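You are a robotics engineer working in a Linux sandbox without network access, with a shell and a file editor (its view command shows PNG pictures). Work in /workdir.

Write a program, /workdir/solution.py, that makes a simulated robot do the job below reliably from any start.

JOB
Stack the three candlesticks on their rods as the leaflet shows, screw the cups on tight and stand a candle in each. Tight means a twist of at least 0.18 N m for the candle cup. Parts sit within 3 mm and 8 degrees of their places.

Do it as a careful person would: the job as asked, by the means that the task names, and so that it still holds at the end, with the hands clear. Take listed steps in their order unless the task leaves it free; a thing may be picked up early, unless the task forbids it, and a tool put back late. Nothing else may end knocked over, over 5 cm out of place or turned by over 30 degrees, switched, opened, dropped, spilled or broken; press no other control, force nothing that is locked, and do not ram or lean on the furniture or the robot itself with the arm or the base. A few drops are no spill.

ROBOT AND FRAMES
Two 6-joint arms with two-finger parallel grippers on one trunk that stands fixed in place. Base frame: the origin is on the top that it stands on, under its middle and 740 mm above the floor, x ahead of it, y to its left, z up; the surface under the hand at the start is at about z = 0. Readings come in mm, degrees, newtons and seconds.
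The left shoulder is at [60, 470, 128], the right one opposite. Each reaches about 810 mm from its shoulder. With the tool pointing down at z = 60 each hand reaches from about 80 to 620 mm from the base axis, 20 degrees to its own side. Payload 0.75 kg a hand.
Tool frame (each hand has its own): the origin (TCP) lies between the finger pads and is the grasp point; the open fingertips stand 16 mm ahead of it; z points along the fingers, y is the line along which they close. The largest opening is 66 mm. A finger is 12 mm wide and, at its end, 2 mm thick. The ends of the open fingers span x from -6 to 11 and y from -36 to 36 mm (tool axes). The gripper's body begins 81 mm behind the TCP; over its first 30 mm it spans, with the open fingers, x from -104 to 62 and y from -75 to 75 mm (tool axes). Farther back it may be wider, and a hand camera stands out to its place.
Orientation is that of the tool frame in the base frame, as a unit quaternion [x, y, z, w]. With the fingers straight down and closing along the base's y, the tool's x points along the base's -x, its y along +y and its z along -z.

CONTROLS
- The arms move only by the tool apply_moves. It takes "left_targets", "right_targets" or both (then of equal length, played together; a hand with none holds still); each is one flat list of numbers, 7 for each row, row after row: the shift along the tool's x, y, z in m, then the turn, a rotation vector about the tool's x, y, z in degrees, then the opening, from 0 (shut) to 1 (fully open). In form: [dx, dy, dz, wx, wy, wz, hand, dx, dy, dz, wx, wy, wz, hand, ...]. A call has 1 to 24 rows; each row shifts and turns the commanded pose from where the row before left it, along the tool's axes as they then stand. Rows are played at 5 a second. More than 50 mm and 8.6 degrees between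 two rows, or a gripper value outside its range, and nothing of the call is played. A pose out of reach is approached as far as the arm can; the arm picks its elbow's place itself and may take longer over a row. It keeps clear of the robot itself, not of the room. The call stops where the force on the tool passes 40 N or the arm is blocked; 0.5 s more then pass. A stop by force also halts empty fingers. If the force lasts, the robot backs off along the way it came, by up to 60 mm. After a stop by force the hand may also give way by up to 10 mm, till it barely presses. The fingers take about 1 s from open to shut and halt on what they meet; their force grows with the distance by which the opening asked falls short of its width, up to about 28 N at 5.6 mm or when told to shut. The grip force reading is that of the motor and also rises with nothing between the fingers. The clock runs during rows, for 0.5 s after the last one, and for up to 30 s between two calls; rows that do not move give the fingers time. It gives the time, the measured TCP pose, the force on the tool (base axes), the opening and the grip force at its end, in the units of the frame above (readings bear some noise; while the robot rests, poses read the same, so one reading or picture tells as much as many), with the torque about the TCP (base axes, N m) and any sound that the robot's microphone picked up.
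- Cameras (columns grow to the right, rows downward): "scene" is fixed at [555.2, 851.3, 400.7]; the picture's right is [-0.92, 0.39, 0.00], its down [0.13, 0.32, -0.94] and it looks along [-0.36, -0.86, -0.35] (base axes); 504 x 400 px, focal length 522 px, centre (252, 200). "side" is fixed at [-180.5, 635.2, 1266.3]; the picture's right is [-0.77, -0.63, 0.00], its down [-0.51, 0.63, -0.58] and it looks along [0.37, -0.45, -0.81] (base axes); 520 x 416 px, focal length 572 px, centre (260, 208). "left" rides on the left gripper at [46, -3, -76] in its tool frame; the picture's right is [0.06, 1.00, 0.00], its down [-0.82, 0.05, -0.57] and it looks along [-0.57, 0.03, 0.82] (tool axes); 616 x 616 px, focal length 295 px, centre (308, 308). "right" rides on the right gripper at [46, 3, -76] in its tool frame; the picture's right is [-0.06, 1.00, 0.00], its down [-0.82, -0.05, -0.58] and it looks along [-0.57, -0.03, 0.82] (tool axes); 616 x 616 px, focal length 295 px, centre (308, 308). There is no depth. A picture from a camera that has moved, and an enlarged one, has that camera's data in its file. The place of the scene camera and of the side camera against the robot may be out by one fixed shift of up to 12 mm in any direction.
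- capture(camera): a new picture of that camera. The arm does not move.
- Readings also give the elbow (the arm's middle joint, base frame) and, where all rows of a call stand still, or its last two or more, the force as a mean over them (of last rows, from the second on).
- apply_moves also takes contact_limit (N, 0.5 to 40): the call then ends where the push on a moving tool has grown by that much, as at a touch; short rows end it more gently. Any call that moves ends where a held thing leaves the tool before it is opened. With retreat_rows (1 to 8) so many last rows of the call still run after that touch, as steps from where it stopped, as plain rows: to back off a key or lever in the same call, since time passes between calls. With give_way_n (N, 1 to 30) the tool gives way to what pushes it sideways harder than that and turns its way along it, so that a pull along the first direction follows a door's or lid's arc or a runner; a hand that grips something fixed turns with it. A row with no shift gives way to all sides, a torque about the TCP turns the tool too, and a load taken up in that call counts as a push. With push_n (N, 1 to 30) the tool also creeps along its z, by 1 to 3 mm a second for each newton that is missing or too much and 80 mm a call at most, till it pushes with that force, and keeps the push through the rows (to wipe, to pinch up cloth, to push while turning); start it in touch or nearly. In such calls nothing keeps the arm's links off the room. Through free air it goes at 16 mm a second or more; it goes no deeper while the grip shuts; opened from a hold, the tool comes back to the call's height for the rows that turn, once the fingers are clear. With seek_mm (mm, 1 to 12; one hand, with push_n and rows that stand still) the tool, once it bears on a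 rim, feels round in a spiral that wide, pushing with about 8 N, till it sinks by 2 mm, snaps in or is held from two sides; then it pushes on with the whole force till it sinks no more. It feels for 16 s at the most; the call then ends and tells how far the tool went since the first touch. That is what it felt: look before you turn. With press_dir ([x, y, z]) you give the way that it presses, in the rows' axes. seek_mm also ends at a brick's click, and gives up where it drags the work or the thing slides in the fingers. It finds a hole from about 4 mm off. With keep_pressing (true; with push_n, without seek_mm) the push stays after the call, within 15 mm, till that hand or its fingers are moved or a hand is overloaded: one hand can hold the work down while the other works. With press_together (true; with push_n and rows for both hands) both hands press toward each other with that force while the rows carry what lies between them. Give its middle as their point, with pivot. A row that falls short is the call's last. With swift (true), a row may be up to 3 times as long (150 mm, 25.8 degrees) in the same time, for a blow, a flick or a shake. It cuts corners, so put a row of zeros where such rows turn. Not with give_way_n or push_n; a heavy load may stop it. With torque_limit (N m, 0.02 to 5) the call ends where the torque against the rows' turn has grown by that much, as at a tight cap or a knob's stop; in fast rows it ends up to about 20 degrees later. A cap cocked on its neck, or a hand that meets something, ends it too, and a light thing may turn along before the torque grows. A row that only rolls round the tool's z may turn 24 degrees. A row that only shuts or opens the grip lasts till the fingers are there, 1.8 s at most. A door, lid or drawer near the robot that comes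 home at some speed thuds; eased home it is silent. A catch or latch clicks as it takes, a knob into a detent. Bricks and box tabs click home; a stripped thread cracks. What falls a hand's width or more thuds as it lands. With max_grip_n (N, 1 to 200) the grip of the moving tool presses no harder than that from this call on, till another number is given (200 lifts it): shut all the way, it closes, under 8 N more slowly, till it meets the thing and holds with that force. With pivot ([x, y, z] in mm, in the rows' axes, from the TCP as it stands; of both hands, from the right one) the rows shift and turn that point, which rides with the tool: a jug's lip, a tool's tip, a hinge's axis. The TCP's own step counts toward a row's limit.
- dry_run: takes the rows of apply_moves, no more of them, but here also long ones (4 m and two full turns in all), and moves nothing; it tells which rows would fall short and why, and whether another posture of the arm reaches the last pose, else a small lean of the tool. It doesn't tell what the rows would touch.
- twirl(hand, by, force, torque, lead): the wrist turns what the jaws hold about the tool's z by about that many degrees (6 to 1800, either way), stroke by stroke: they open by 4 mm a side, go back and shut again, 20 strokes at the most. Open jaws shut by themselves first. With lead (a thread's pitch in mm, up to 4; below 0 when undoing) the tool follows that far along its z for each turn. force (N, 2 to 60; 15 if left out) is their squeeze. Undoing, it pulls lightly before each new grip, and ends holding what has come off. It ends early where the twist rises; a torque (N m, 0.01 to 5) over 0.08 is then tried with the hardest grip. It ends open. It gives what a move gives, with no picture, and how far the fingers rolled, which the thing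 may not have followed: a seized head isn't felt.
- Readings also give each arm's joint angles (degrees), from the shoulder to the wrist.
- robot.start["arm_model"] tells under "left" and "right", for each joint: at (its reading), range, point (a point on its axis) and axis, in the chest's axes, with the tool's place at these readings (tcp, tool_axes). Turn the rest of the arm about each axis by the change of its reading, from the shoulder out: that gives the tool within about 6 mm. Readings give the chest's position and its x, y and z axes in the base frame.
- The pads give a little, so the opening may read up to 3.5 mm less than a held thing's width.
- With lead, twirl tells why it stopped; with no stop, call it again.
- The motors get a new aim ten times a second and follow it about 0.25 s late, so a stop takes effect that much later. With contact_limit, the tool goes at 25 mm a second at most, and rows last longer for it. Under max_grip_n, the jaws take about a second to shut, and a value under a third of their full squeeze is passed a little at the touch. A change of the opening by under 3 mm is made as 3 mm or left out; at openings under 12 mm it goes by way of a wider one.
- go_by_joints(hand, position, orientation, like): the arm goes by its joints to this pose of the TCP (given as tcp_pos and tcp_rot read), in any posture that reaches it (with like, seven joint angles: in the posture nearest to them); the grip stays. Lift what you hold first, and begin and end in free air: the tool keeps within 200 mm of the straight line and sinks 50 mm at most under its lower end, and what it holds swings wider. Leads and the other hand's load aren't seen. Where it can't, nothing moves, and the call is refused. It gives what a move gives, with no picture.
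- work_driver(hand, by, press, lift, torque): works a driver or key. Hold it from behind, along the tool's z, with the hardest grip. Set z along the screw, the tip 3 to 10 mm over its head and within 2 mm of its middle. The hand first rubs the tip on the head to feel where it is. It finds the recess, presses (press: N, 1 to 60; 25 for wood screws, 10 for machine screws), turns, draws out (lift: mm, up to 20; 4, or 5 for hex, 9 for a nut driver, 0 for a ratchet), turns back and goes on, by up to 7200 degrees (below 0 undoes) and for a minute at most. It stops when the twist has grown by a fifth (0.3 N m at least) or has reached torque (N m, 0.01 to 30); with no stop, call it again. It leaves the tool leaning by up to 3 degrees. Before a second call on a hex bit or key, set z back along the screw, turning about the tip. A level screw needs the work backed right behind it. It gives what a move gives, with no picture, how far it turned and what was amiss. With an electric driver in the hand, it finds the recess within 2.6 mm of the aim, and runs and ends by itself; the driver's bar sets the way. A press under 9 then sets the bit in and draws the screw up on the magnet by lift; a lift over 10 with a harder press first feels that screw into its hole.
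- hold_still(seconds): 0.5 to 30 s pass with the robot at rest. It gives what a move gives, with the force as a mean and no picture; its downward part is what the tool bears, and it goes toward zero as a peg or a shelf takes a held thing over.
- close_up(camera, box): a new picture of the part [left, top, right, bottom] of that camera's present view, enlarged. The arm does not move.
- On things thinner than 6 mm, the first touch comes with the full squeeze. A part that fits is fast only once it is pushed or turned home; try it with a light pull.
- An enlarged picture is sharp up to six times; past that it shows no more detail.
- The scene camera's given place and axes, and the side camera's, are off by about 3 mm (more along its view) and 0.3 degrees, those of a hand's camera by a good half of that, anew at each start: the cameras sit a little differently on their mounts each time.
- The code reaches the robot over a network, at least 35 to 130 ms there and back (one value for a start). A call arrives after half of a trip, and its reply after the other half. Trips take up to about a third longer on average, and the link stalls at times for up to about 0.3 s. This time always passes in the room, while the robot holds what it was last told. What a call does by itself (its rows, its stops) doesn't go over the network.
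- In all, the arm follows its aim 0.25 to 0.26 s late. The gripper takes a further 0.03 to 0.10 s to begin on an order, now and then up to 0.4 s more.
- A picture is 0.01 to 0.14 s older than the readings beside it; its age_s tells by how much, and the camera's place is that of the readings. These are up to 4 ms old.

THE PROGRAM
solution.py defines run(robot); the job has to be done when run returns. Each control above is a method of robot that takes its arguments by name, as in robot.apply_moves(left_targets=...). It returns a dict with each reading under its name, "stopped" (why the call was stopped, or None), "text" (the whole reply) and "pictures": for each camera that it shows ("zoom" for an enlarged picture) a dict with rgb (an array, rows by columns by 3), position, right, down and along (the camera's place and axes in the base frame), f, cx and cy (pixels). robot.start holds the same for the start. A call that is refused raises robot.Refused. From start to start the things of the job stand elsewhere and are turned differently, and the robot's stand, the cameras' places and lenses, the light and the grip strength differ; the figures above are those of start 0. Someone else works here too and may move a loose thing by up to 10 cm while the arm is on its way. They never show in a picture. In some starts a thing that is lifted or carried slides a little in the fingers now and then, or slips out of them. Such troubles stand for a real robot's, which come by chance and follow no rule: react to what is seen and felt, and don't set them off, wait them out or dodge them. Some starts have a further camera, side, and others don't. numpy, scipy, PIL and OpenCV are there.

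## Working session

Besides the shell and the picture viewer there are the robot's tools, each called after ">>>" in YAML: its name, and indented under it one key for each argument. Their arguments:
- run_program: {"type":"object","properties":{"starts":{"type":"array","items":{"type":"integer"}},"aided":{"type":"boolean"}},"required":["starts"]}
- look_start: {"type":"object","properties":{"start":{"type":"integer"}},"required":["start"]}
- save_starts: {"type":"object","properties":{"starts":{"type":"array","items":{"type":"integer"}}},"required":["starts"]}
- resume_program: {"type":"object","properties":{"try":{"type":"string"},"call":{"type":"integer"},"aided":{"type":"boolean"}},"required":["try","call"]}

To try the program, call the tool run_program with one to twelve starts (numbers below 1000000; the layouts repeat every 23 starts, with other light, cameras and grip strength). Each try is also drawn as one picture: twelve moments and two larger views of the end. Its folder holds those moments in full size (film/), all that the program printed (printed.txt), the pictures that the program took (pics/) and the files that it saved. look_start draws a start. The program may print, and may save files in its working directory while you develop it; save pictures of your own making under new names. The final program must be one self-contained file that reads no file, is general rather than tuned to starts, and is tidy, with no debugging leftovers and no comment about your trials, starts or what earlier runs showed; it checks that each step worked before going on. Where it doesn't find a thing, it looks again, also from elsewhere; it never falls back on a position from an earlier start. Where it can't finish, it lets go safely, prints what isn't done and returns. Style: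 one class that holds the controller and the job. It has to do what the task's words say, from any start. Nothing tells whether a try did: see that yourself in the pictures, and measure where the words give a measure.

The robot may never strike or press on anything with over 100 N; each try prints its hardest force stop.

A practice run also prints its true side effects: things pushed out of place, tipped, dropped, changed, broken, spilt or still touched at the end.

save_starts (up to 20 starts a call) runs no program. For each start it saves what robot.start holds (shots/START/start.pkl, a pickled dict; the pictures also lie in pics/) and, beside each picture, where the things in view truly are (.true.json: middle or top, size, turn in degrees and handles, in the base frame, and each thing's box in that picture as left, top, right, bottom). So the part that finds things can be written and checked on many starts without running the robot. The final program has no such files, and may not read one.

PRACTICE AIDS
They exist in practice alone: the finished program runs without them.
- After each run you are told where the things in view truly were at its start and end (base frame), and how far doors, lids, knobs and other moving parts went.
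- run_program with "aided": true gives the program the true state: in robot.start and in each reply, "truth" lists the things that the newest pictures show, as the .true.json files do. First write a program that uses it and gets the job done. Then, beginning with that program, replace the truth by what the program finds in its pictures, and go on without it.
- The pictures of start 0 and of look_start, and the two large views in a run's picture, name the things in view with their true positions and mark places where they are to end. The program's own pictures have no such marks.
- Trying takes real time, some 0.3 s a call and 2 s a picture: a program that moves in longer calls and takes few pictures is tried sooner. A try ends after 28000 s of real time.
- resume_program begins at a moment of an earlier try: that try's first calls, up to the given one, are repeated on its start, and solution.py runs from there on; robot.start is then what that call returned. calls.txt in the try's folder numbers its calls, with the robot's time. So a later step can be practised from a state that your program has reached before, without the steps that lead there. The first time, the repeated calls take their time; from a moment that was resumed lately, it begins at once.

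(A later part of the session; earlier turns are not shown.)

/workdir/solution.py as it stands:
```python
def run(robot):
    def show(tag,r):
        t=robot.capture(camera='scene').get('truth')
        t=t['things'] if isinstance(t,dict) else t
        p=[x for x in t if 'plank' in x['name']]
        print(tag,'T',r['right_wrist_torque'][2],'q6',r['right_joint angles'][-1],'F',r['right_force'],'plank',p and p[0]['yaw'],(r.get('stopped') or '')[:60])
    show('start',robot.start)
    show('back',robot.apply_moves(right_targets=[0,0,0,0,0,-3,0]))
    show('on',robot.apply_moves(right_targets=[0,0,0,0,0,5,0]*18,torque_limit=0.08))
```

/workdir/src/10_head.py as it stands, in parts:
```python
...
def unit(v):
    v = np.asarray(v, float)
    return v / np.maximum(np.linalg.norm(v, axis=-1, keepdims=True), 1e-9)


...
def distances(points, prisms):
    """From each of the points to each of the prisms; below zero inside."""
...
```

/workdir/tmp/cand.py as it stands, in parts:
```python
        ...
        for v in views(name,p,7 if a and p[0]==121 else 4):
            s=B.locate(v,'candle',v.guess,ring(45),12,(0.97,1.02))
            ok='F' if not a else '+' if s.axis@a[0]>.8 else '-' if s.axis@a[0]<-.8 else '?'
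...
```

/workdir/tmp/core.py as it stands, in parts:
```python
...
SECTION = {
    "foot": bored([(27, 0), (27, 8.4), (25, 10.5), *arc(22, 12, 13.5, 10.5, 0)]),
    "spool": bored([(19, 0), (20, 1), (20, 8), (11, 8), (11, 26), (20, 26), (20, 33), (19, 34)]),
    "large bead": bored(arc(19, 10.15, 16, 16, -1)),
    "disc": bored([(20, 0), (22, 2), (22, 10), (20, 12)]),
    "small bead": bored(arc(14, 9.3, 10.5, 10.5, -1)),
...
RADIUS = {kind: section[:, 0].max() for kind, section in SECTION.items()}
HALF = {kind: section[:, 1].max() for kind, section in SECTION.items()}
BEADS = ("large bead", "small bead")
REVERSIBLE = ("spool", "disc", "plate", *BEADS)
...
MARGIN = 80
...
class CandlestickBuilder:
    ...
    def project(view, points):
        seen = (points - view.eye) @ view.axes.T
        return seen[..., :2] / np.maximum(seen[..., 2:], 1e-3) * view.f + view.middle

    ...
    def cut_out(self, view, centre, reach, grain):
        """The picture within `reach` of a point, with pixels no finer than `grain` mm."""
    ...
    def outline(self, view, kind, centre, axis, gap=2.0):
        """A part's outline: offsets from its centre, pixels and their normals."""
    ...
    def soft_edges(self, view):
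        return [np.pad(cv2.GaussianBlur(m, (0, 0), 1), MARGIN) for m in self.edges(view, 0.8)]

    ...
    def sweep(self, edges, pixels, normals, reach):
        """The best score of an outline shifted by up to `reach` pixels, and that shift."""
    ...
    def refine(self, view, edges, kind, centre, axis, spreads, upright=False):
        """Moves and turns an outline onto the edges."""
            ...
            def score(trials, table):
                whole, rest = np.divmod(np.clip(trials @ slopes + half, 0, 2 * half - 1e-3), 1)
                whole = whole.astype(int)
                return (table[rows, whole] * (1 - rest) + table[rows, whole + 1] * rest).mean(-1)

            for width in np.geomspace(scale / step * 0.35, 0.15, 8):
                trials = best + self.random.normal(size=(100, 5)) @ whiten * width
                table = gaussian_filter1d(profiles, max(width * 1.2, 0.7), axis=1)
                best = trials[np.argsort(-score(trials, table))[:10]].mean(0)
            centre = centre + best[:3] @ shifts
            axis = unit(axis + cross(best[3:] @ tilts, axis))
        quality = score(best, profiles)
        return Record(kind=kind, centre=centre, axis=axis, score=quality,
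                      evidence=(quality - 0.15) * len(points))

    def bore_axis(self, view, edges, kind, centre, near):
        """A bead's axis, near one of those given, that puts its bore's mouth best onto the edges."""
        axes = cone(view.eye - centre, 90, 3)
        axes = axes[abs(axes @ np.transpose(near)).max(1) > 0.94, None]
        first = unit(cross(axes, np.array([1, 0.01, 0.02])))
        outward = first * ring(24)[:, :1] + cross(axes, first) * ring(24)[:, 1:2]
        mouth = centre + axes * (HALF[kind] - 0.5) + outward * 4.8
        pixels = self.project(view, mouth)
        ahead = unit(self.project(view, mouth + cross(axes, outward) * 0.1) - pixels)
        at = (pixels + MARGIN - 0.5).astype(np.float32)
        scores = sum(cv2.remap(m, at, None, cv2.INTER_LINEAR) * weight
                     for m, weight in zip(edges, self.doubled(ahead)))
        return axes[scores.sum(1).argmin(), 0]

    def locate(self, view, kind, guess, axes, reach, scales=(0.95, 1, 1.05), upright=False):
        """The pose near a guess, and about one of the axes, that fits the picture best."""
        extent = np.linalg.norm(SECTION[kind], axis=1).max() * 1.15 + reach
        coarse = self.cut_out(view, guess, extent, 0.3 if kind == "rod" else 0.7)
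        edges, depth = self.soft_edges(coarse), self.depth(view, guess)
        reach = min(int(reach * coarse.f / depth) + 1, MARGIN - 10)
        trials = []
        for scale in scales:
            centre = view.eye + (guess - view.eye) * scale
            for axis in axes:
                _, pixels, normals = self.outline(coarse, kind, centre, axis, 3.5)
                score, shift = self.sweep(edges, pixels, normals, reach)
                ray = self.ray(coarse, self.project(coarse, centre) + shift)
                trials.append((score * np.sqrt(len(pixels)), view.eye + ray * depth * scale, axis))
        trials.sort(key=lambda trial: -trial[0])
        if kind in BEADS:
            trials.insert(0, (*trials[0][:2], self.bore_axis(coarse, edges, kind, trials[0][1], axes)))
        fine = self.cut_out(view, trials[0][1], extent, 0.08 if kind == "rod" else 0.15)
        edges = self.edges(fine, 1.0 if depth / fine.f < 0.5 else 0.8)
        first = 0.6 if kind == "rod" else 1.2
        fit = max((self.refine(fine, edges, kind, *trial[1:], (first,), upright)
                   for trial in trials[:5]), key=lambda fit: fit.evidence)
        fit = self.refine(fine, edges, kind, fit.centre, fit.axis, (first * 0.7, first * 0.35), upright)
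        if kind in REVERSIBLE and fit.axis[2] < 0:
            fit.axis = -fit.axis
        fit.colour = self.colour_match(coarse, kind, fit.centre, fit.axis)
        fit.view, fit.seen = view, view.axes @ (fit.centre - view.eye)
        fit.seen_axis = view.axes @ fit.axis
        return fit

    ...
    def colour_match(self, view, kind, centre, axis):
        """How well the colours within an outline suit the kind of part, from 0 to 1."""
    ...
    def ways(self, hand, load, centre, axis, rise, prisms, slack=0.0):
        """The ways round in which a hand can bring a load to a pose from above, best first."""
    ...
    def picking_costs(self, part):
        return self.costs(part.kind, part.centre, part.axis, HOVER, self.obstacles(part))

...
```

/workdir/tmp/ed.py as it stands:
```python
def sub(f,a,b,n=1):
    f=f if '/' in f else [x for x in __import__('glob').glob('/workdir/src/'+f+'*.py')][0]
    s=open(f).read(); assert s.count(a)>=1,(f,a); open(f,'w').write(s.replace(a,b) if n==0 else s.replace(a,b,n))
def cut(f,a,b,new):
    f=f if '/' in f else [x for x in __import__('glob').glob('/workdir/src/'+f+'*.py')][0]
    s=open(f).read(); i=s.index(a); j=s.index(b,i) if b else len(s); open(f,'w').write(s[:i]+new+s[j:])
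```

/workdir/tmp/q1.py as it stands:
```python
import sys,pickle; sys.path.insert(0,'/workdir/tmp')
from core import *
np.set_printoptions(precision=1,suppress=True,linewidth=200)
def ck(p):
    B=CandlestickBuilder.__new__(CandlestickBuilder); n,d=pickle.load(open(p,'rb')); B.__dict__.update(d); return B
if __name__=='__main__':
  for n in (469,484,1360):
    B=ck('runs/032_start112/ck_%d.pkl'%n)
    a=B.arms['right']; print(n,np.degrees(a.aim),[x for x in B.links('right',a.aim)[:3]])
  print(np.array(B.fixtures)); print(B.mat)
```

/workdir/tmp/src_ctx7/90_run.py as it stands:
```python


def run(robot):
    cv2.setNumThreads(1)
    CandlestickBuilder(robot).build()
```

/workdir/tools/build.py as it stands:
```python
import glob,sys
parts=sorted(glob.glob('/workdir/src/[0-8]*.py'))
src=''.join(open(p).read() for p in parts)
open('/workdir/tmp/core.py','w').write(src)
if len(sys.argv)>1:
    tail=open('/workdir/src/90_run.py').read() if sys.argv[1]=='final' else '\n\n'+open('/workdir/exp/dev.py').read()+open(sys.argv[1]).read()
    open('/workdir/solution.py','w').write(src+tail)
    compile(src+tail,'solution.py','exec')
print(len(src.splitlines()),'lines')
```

View /workdir/tmp/m.png

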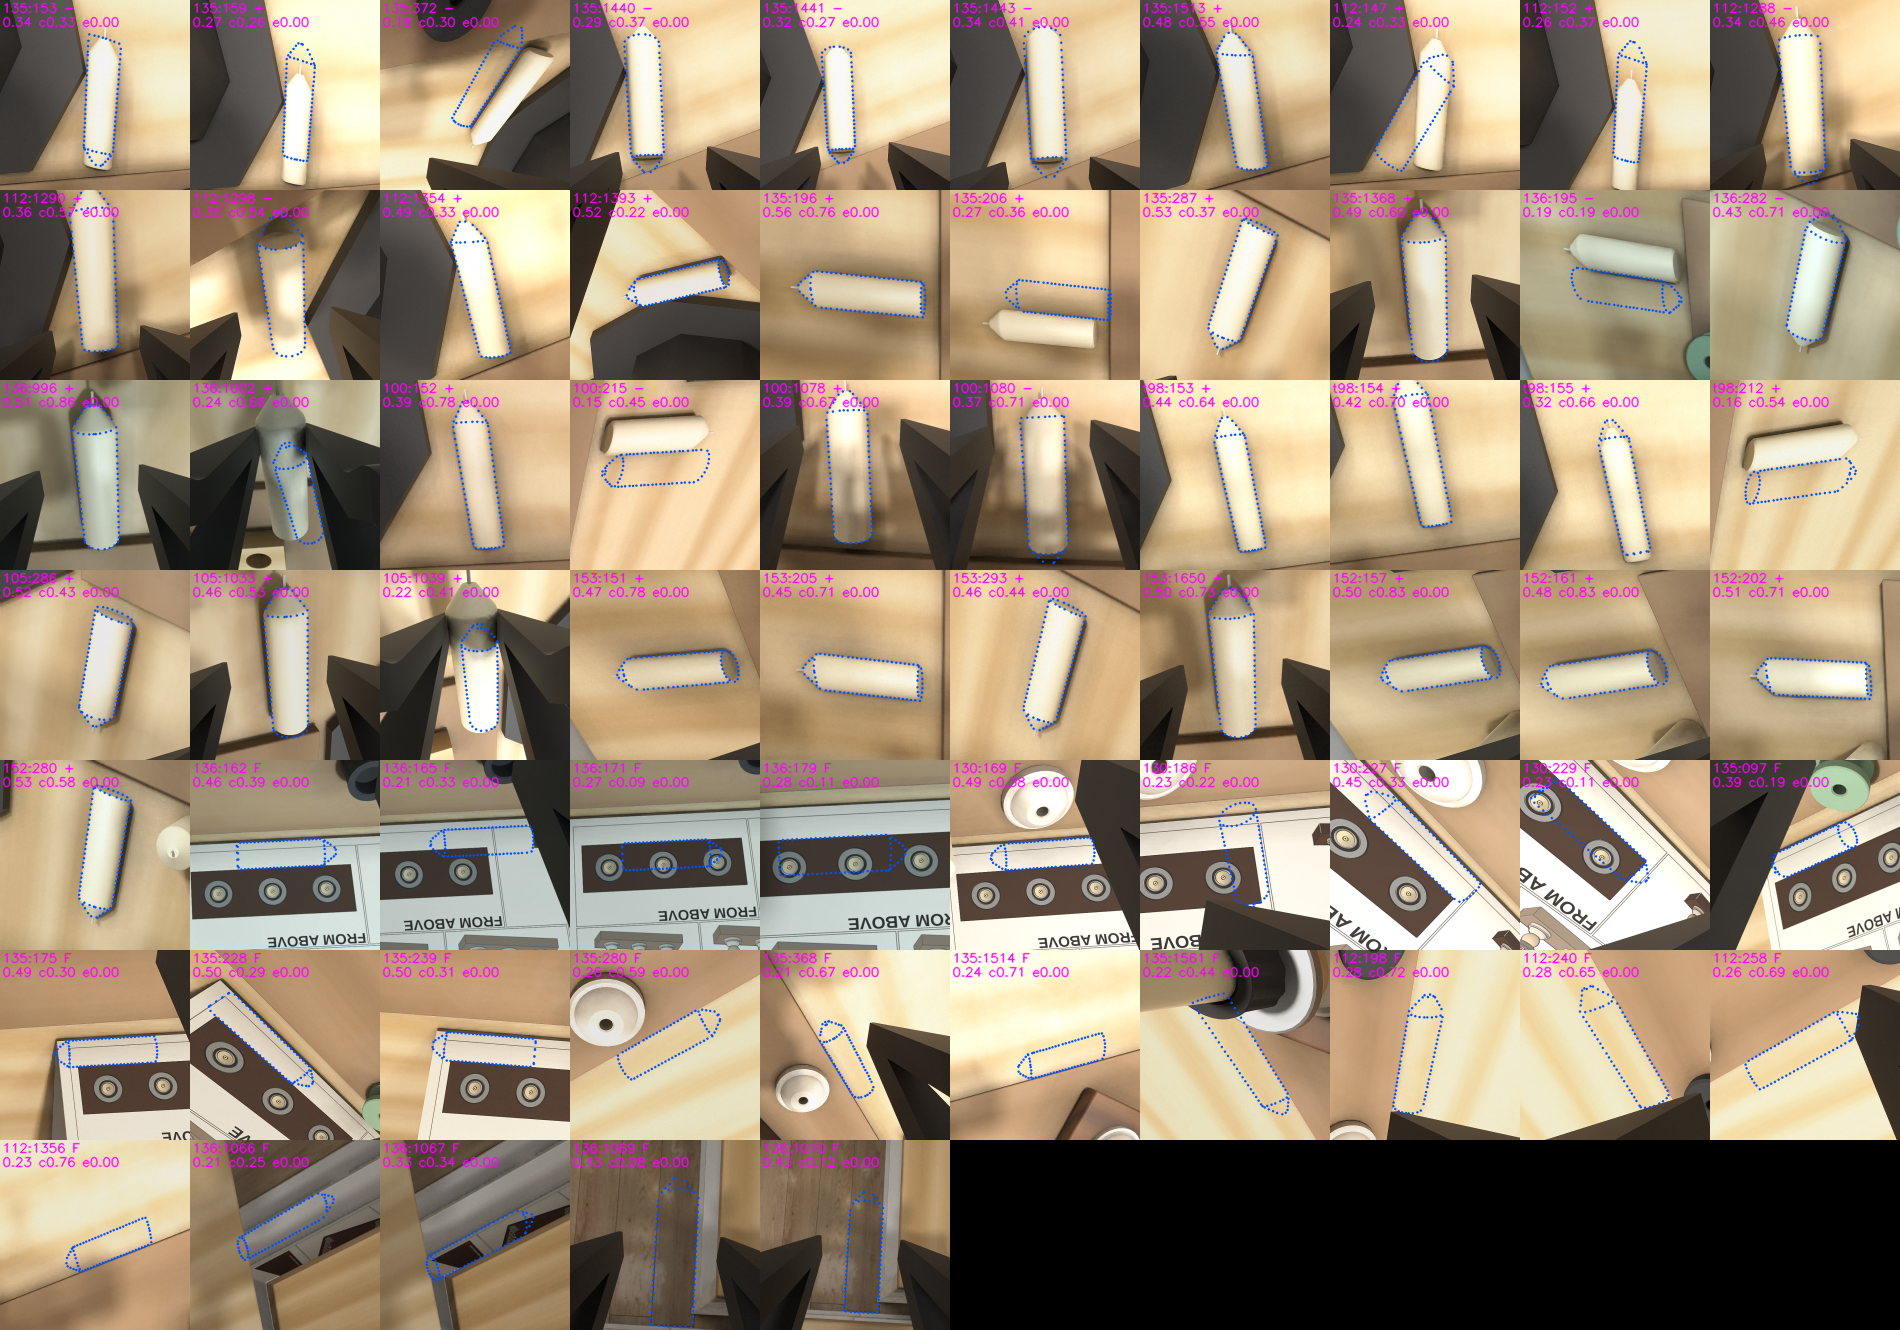

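```bash
cd /workdir; export OMP_NUM_THREADS=1; python3 - <<'E'
import sys; sys.path.insert(0,'tmp')
from ed import *
sub('30',"                return (table[rows, whole] * (1 - rest) + table[rows, whole + 1] * rest).mean(-1)","                return table[rows, whole] * (1 - rest) + table[rows, whole + 1] * rest")
sub('30',"np.argsort(-score(trials, table))[:10]","np.argsort(-score(trials, table).mean(1))[:10]")
cut('30',"        quality = score(best, profiles)","    def bore_axis",'''        scores, ends = score(best, profiles), abs(points @ axis) > 0.8 * HALF[kind]
        return Record(kind=kind, centre=centre, axis=axis, score=scores.mean(),
                      evidence=(scores - 0.15).sum(), ends=scores @ ends / max(ends.sum(), 1))

''')
cut('30',"    def locate(","        if kind in REVERSIBLE and fit.axis[2] < 0:",'''    def match(self, view, kind, guess, axes, reach, scales, upright=False):
        """The pose near a guess, and about one of the axes, whose outline fits the picture best."""
        extent = np.linalg.norm(SECTION[kind], axis=1).max() * 1.15 + reach
        coarse = self.cut_out(view, guess, extent, 0.3 if kind == "rod" else 0.7)
        edges, depth = self.soft_edges(coarse), self.depth(view, guess)
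        reach = min(int(reach * coarse.f / depth) + 1, MARGIN - 10)
        trials = []
        for scale, axis in product(scales, axes):
            centre = view.eye + (guess - view.eye) * scale
            _, pixels, normals = self.outline(coarse, kind, centre, axis, 3.5)
            score, shift = self.sweep(edges, pixels, normals, reach)
            ray = self.ray(coarse, self.project(coarse, centre) + shift)
            trials.append((score * np.sqrt(len(pixels)), view.eye + ray * depth * scale, axis))
        trials.sort(key=lambda trial: -trial[0])
        if kind in BEADS:
            trials.insert(0, (*trials[0][:2], self.bore_axis(coarse, edges, kind, trials[0][1], axes)))
        fine = self.cut_out(view, trials[0][1], extent, 0.08 if kind == "rod" else 0.15)
        edges = self.edges(fine, 1.0 if depth / fine.f < 0.5 else 0.8)
        first = 0.6 if kind == "rod" else 1.2
        fit = max((self.refine(fine, edges, kind, *trial[1:], (first,), upright)
                   for trial in trials[:5]), key=lambda fit: fit.evidence)
        fit = self.refine(fine, edges, kind, fit.centre, fit.axis, (first * 0.7, first * 0.35), upright)
        fit.colour = self.colour_match(coarse, kind, fit.centre, fit.axis)
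        return fit

    def locate(self, view, kind, guess, axes, reach, scales=(0.95, 1, 1.05), upright=False):
        """Fits a part's pose to a picture; a lying candle is tried either way round."""
        fit = self.match(view, kind, guess, axes, reach, scales, upright)
        if kind == "candle" and abs(fit.axis[2]) < 0.5:
            level = unit(fit.axis * [1, 1, 0])
            fits = [self.match(view, kind, fit.centre, [level * side], 16, (0.93, 0.965, 1, 1.035, 1.07))
                    for side in (1, -1)]
            fit = max([fit, *fits], key=lambda fit: fit.score + fit.ends)
''')
sub('30',"        fit.colour = self.colour_match(coarse, kind, fit.centre, fit.axis)\n        fit.view, fit.seen","        fit.view, fit.seen")
E
python3 tools/build.py; sed -i "s/ring(45),12,(0.97,1.02)/ring(45),22,(0.97,1.02)/" tmp/cand.py; time python3 tmp/cand.py
```

```text
1934 lines
real	0m15.474s
user	0m14.468s
sys	0m0.950s
```

View /workdir/tmp/m.png

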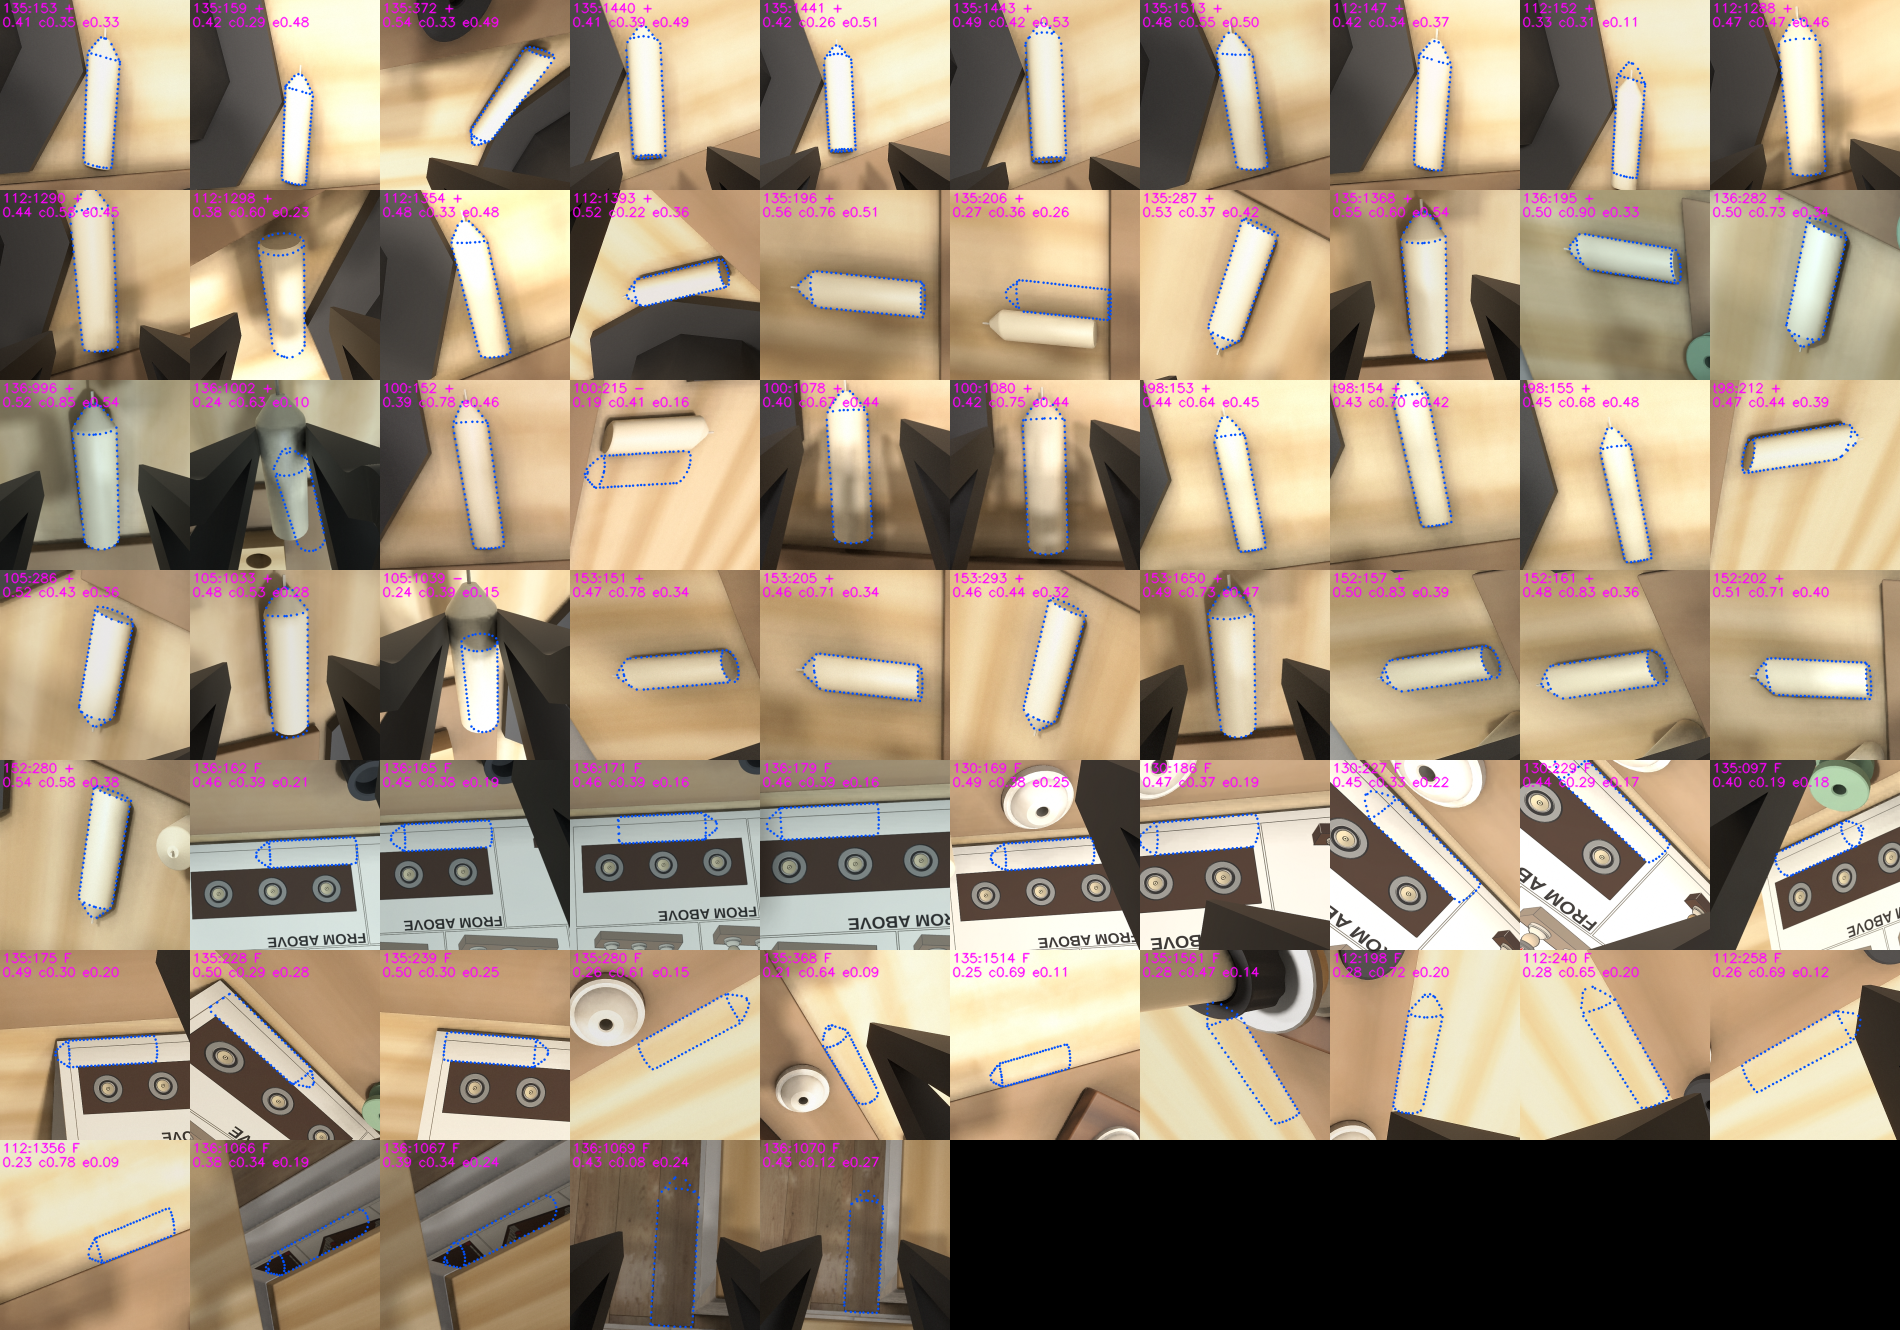

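```bash
cd /workdir; export OMP_NUM_THREADS=1; python3 - <<'E'
import sys; sys.path.insert(0,'tmp')
from ed import *
sub('30','''        """Fits a part's pose to a picture; a lying candle is tried either way round."""''','''        """Fits a part's pose to a picture; a candle that may lie either way round is tried both ways."""''')
sub('30','''        if kind == "candle" and abs(fit.axis[2]) < 0.5:
''','''        if kind == "candle" and abs(fit.axis[2]) < 0.5 and (axes @ fit.axis).min() < -0.8:
''')
sub('30','''            fit = max([fit, *fits], key=lambda fit: fit.score + fit.ends)
''','''            fit = max([fit, *fits], key=lambda fit: fit.score + fit.ends)
            fit.score = min(fit.score, 2 * fit.ends - 0.3 + 40 / view.f)  # A pale strip has no ends.
''')
E
python3 tools/build.py; cat > tmp/q2.py <<'E'
import sys; sys.path.insert(0,'/workdir/tmp')
from q1 import *
import glob,re
for d in sorted(glob.glob('/workdir/runs/03[47]_start*'))+['/workdir/runs/032_start%d'%s for s in (93,98,100,105,110,112)]:
    cks=sorted(glob.glob(d+'/ck_*.pkl'),key=lambda f:int(re.findall(r'\d+',f)[-1]))
    B=ck(cks[0]); s=int(d.split('start')[1]); B.shunned=[]; B.permits=lambda w:True
    for r in B.rods: r.stack=[]
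    m0=B.mat.copy()
    for p in B.parts:
        e=distances(p.centre*[1,1,0],m0+[0,0,900,0,0,0,0,0])[0]
        if -5<e<RADIUS[p.kind]+25:
            out=[]
            for g in (0,3,5):
                B.mat=m0+[0,0,0,0,g,g,0,0]; c=B.picking_costs(p)
                k=min(c,key=c.get) if c else None; c2={k:v for k,v in c.items() if 0<=k[1]<=30}
                out.append('%s:%.0f/%.0f'%(k and k[1],c.get(k,999),min(c2.values(),default=999)))
            B.mat=m0
            if out[0]!=out[2] and float(out[2].split('/')[1])>float(out[0].split('/')[1])+2 or float(out[2].split(':')[1].split('/')[0])>25: print('L%d'%(s%23),s,p.kind,p.centre,p.axis,'edge %.0f'%e,out)
E
python3 tmp/q2.py
```

```text
1935 lines
L12 127 large bead [158.7 363.   16.5] [0. 0. 1.] edge 5 ['-15:19/24', '30:25/25', '30:31/31']
L15 130 small bead [191.1 448.1  10.4] [0. 0. 1.] edge 14 ['-40:24/58', '-40:29/105', '-40:50/999']
L15 130 candle [538.7 -93.4  14.1] [-0. -1. -0.] edge 12 ['None:999/999', 'None:999/999', 'None:999/999']
L21 136 candle [ 549.9 -180.4    9. ] [ 0. -1. -0.] edge 24 ['None:999/999', 'None:999/999', 'None:999/999']
L12 150 large bead [162.3 363.4  16.1] [0. 0. 1.] edge 6 ['-15:17/24', '30:24/24', '30:26/26']
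L15 153 small bead [191.2 449.1  10.4] [0. 0. 1.] edge 14 ['-40:30/76', '-40:31/79', '-40:35/102']
L13 105 small bead [244.3 415.7  13.7] [-0.7 -0.6  0.3] edge 29 ['-90:2/16', '-90:2/33', '-115:2/33']
```

```bash
cd /workdir && wc -l src/* && ls runs | tail -20
```

```text
   275 src/10_head.py
    62 src/20_model.py
   115 src/25_motion.py
   323 src/30_vision.py
   131 src/40_survey.py
   128 src/45_map.py
   247 src/50_plan.py
   147 src/55_find.py
   415 src/60_handle.py
    92 src/70_job.py
     5 src/90_run.py
  1940 total
034_start122
034_start124
034_start125
034_start127
034_start129
034_start130
034_start131
035_start129
036_start130
037_start120
037_start126
037_start132
037_start134
037_start135
037_start136
037_start137
037_start150
037_start152
037_start153
038_start120
```

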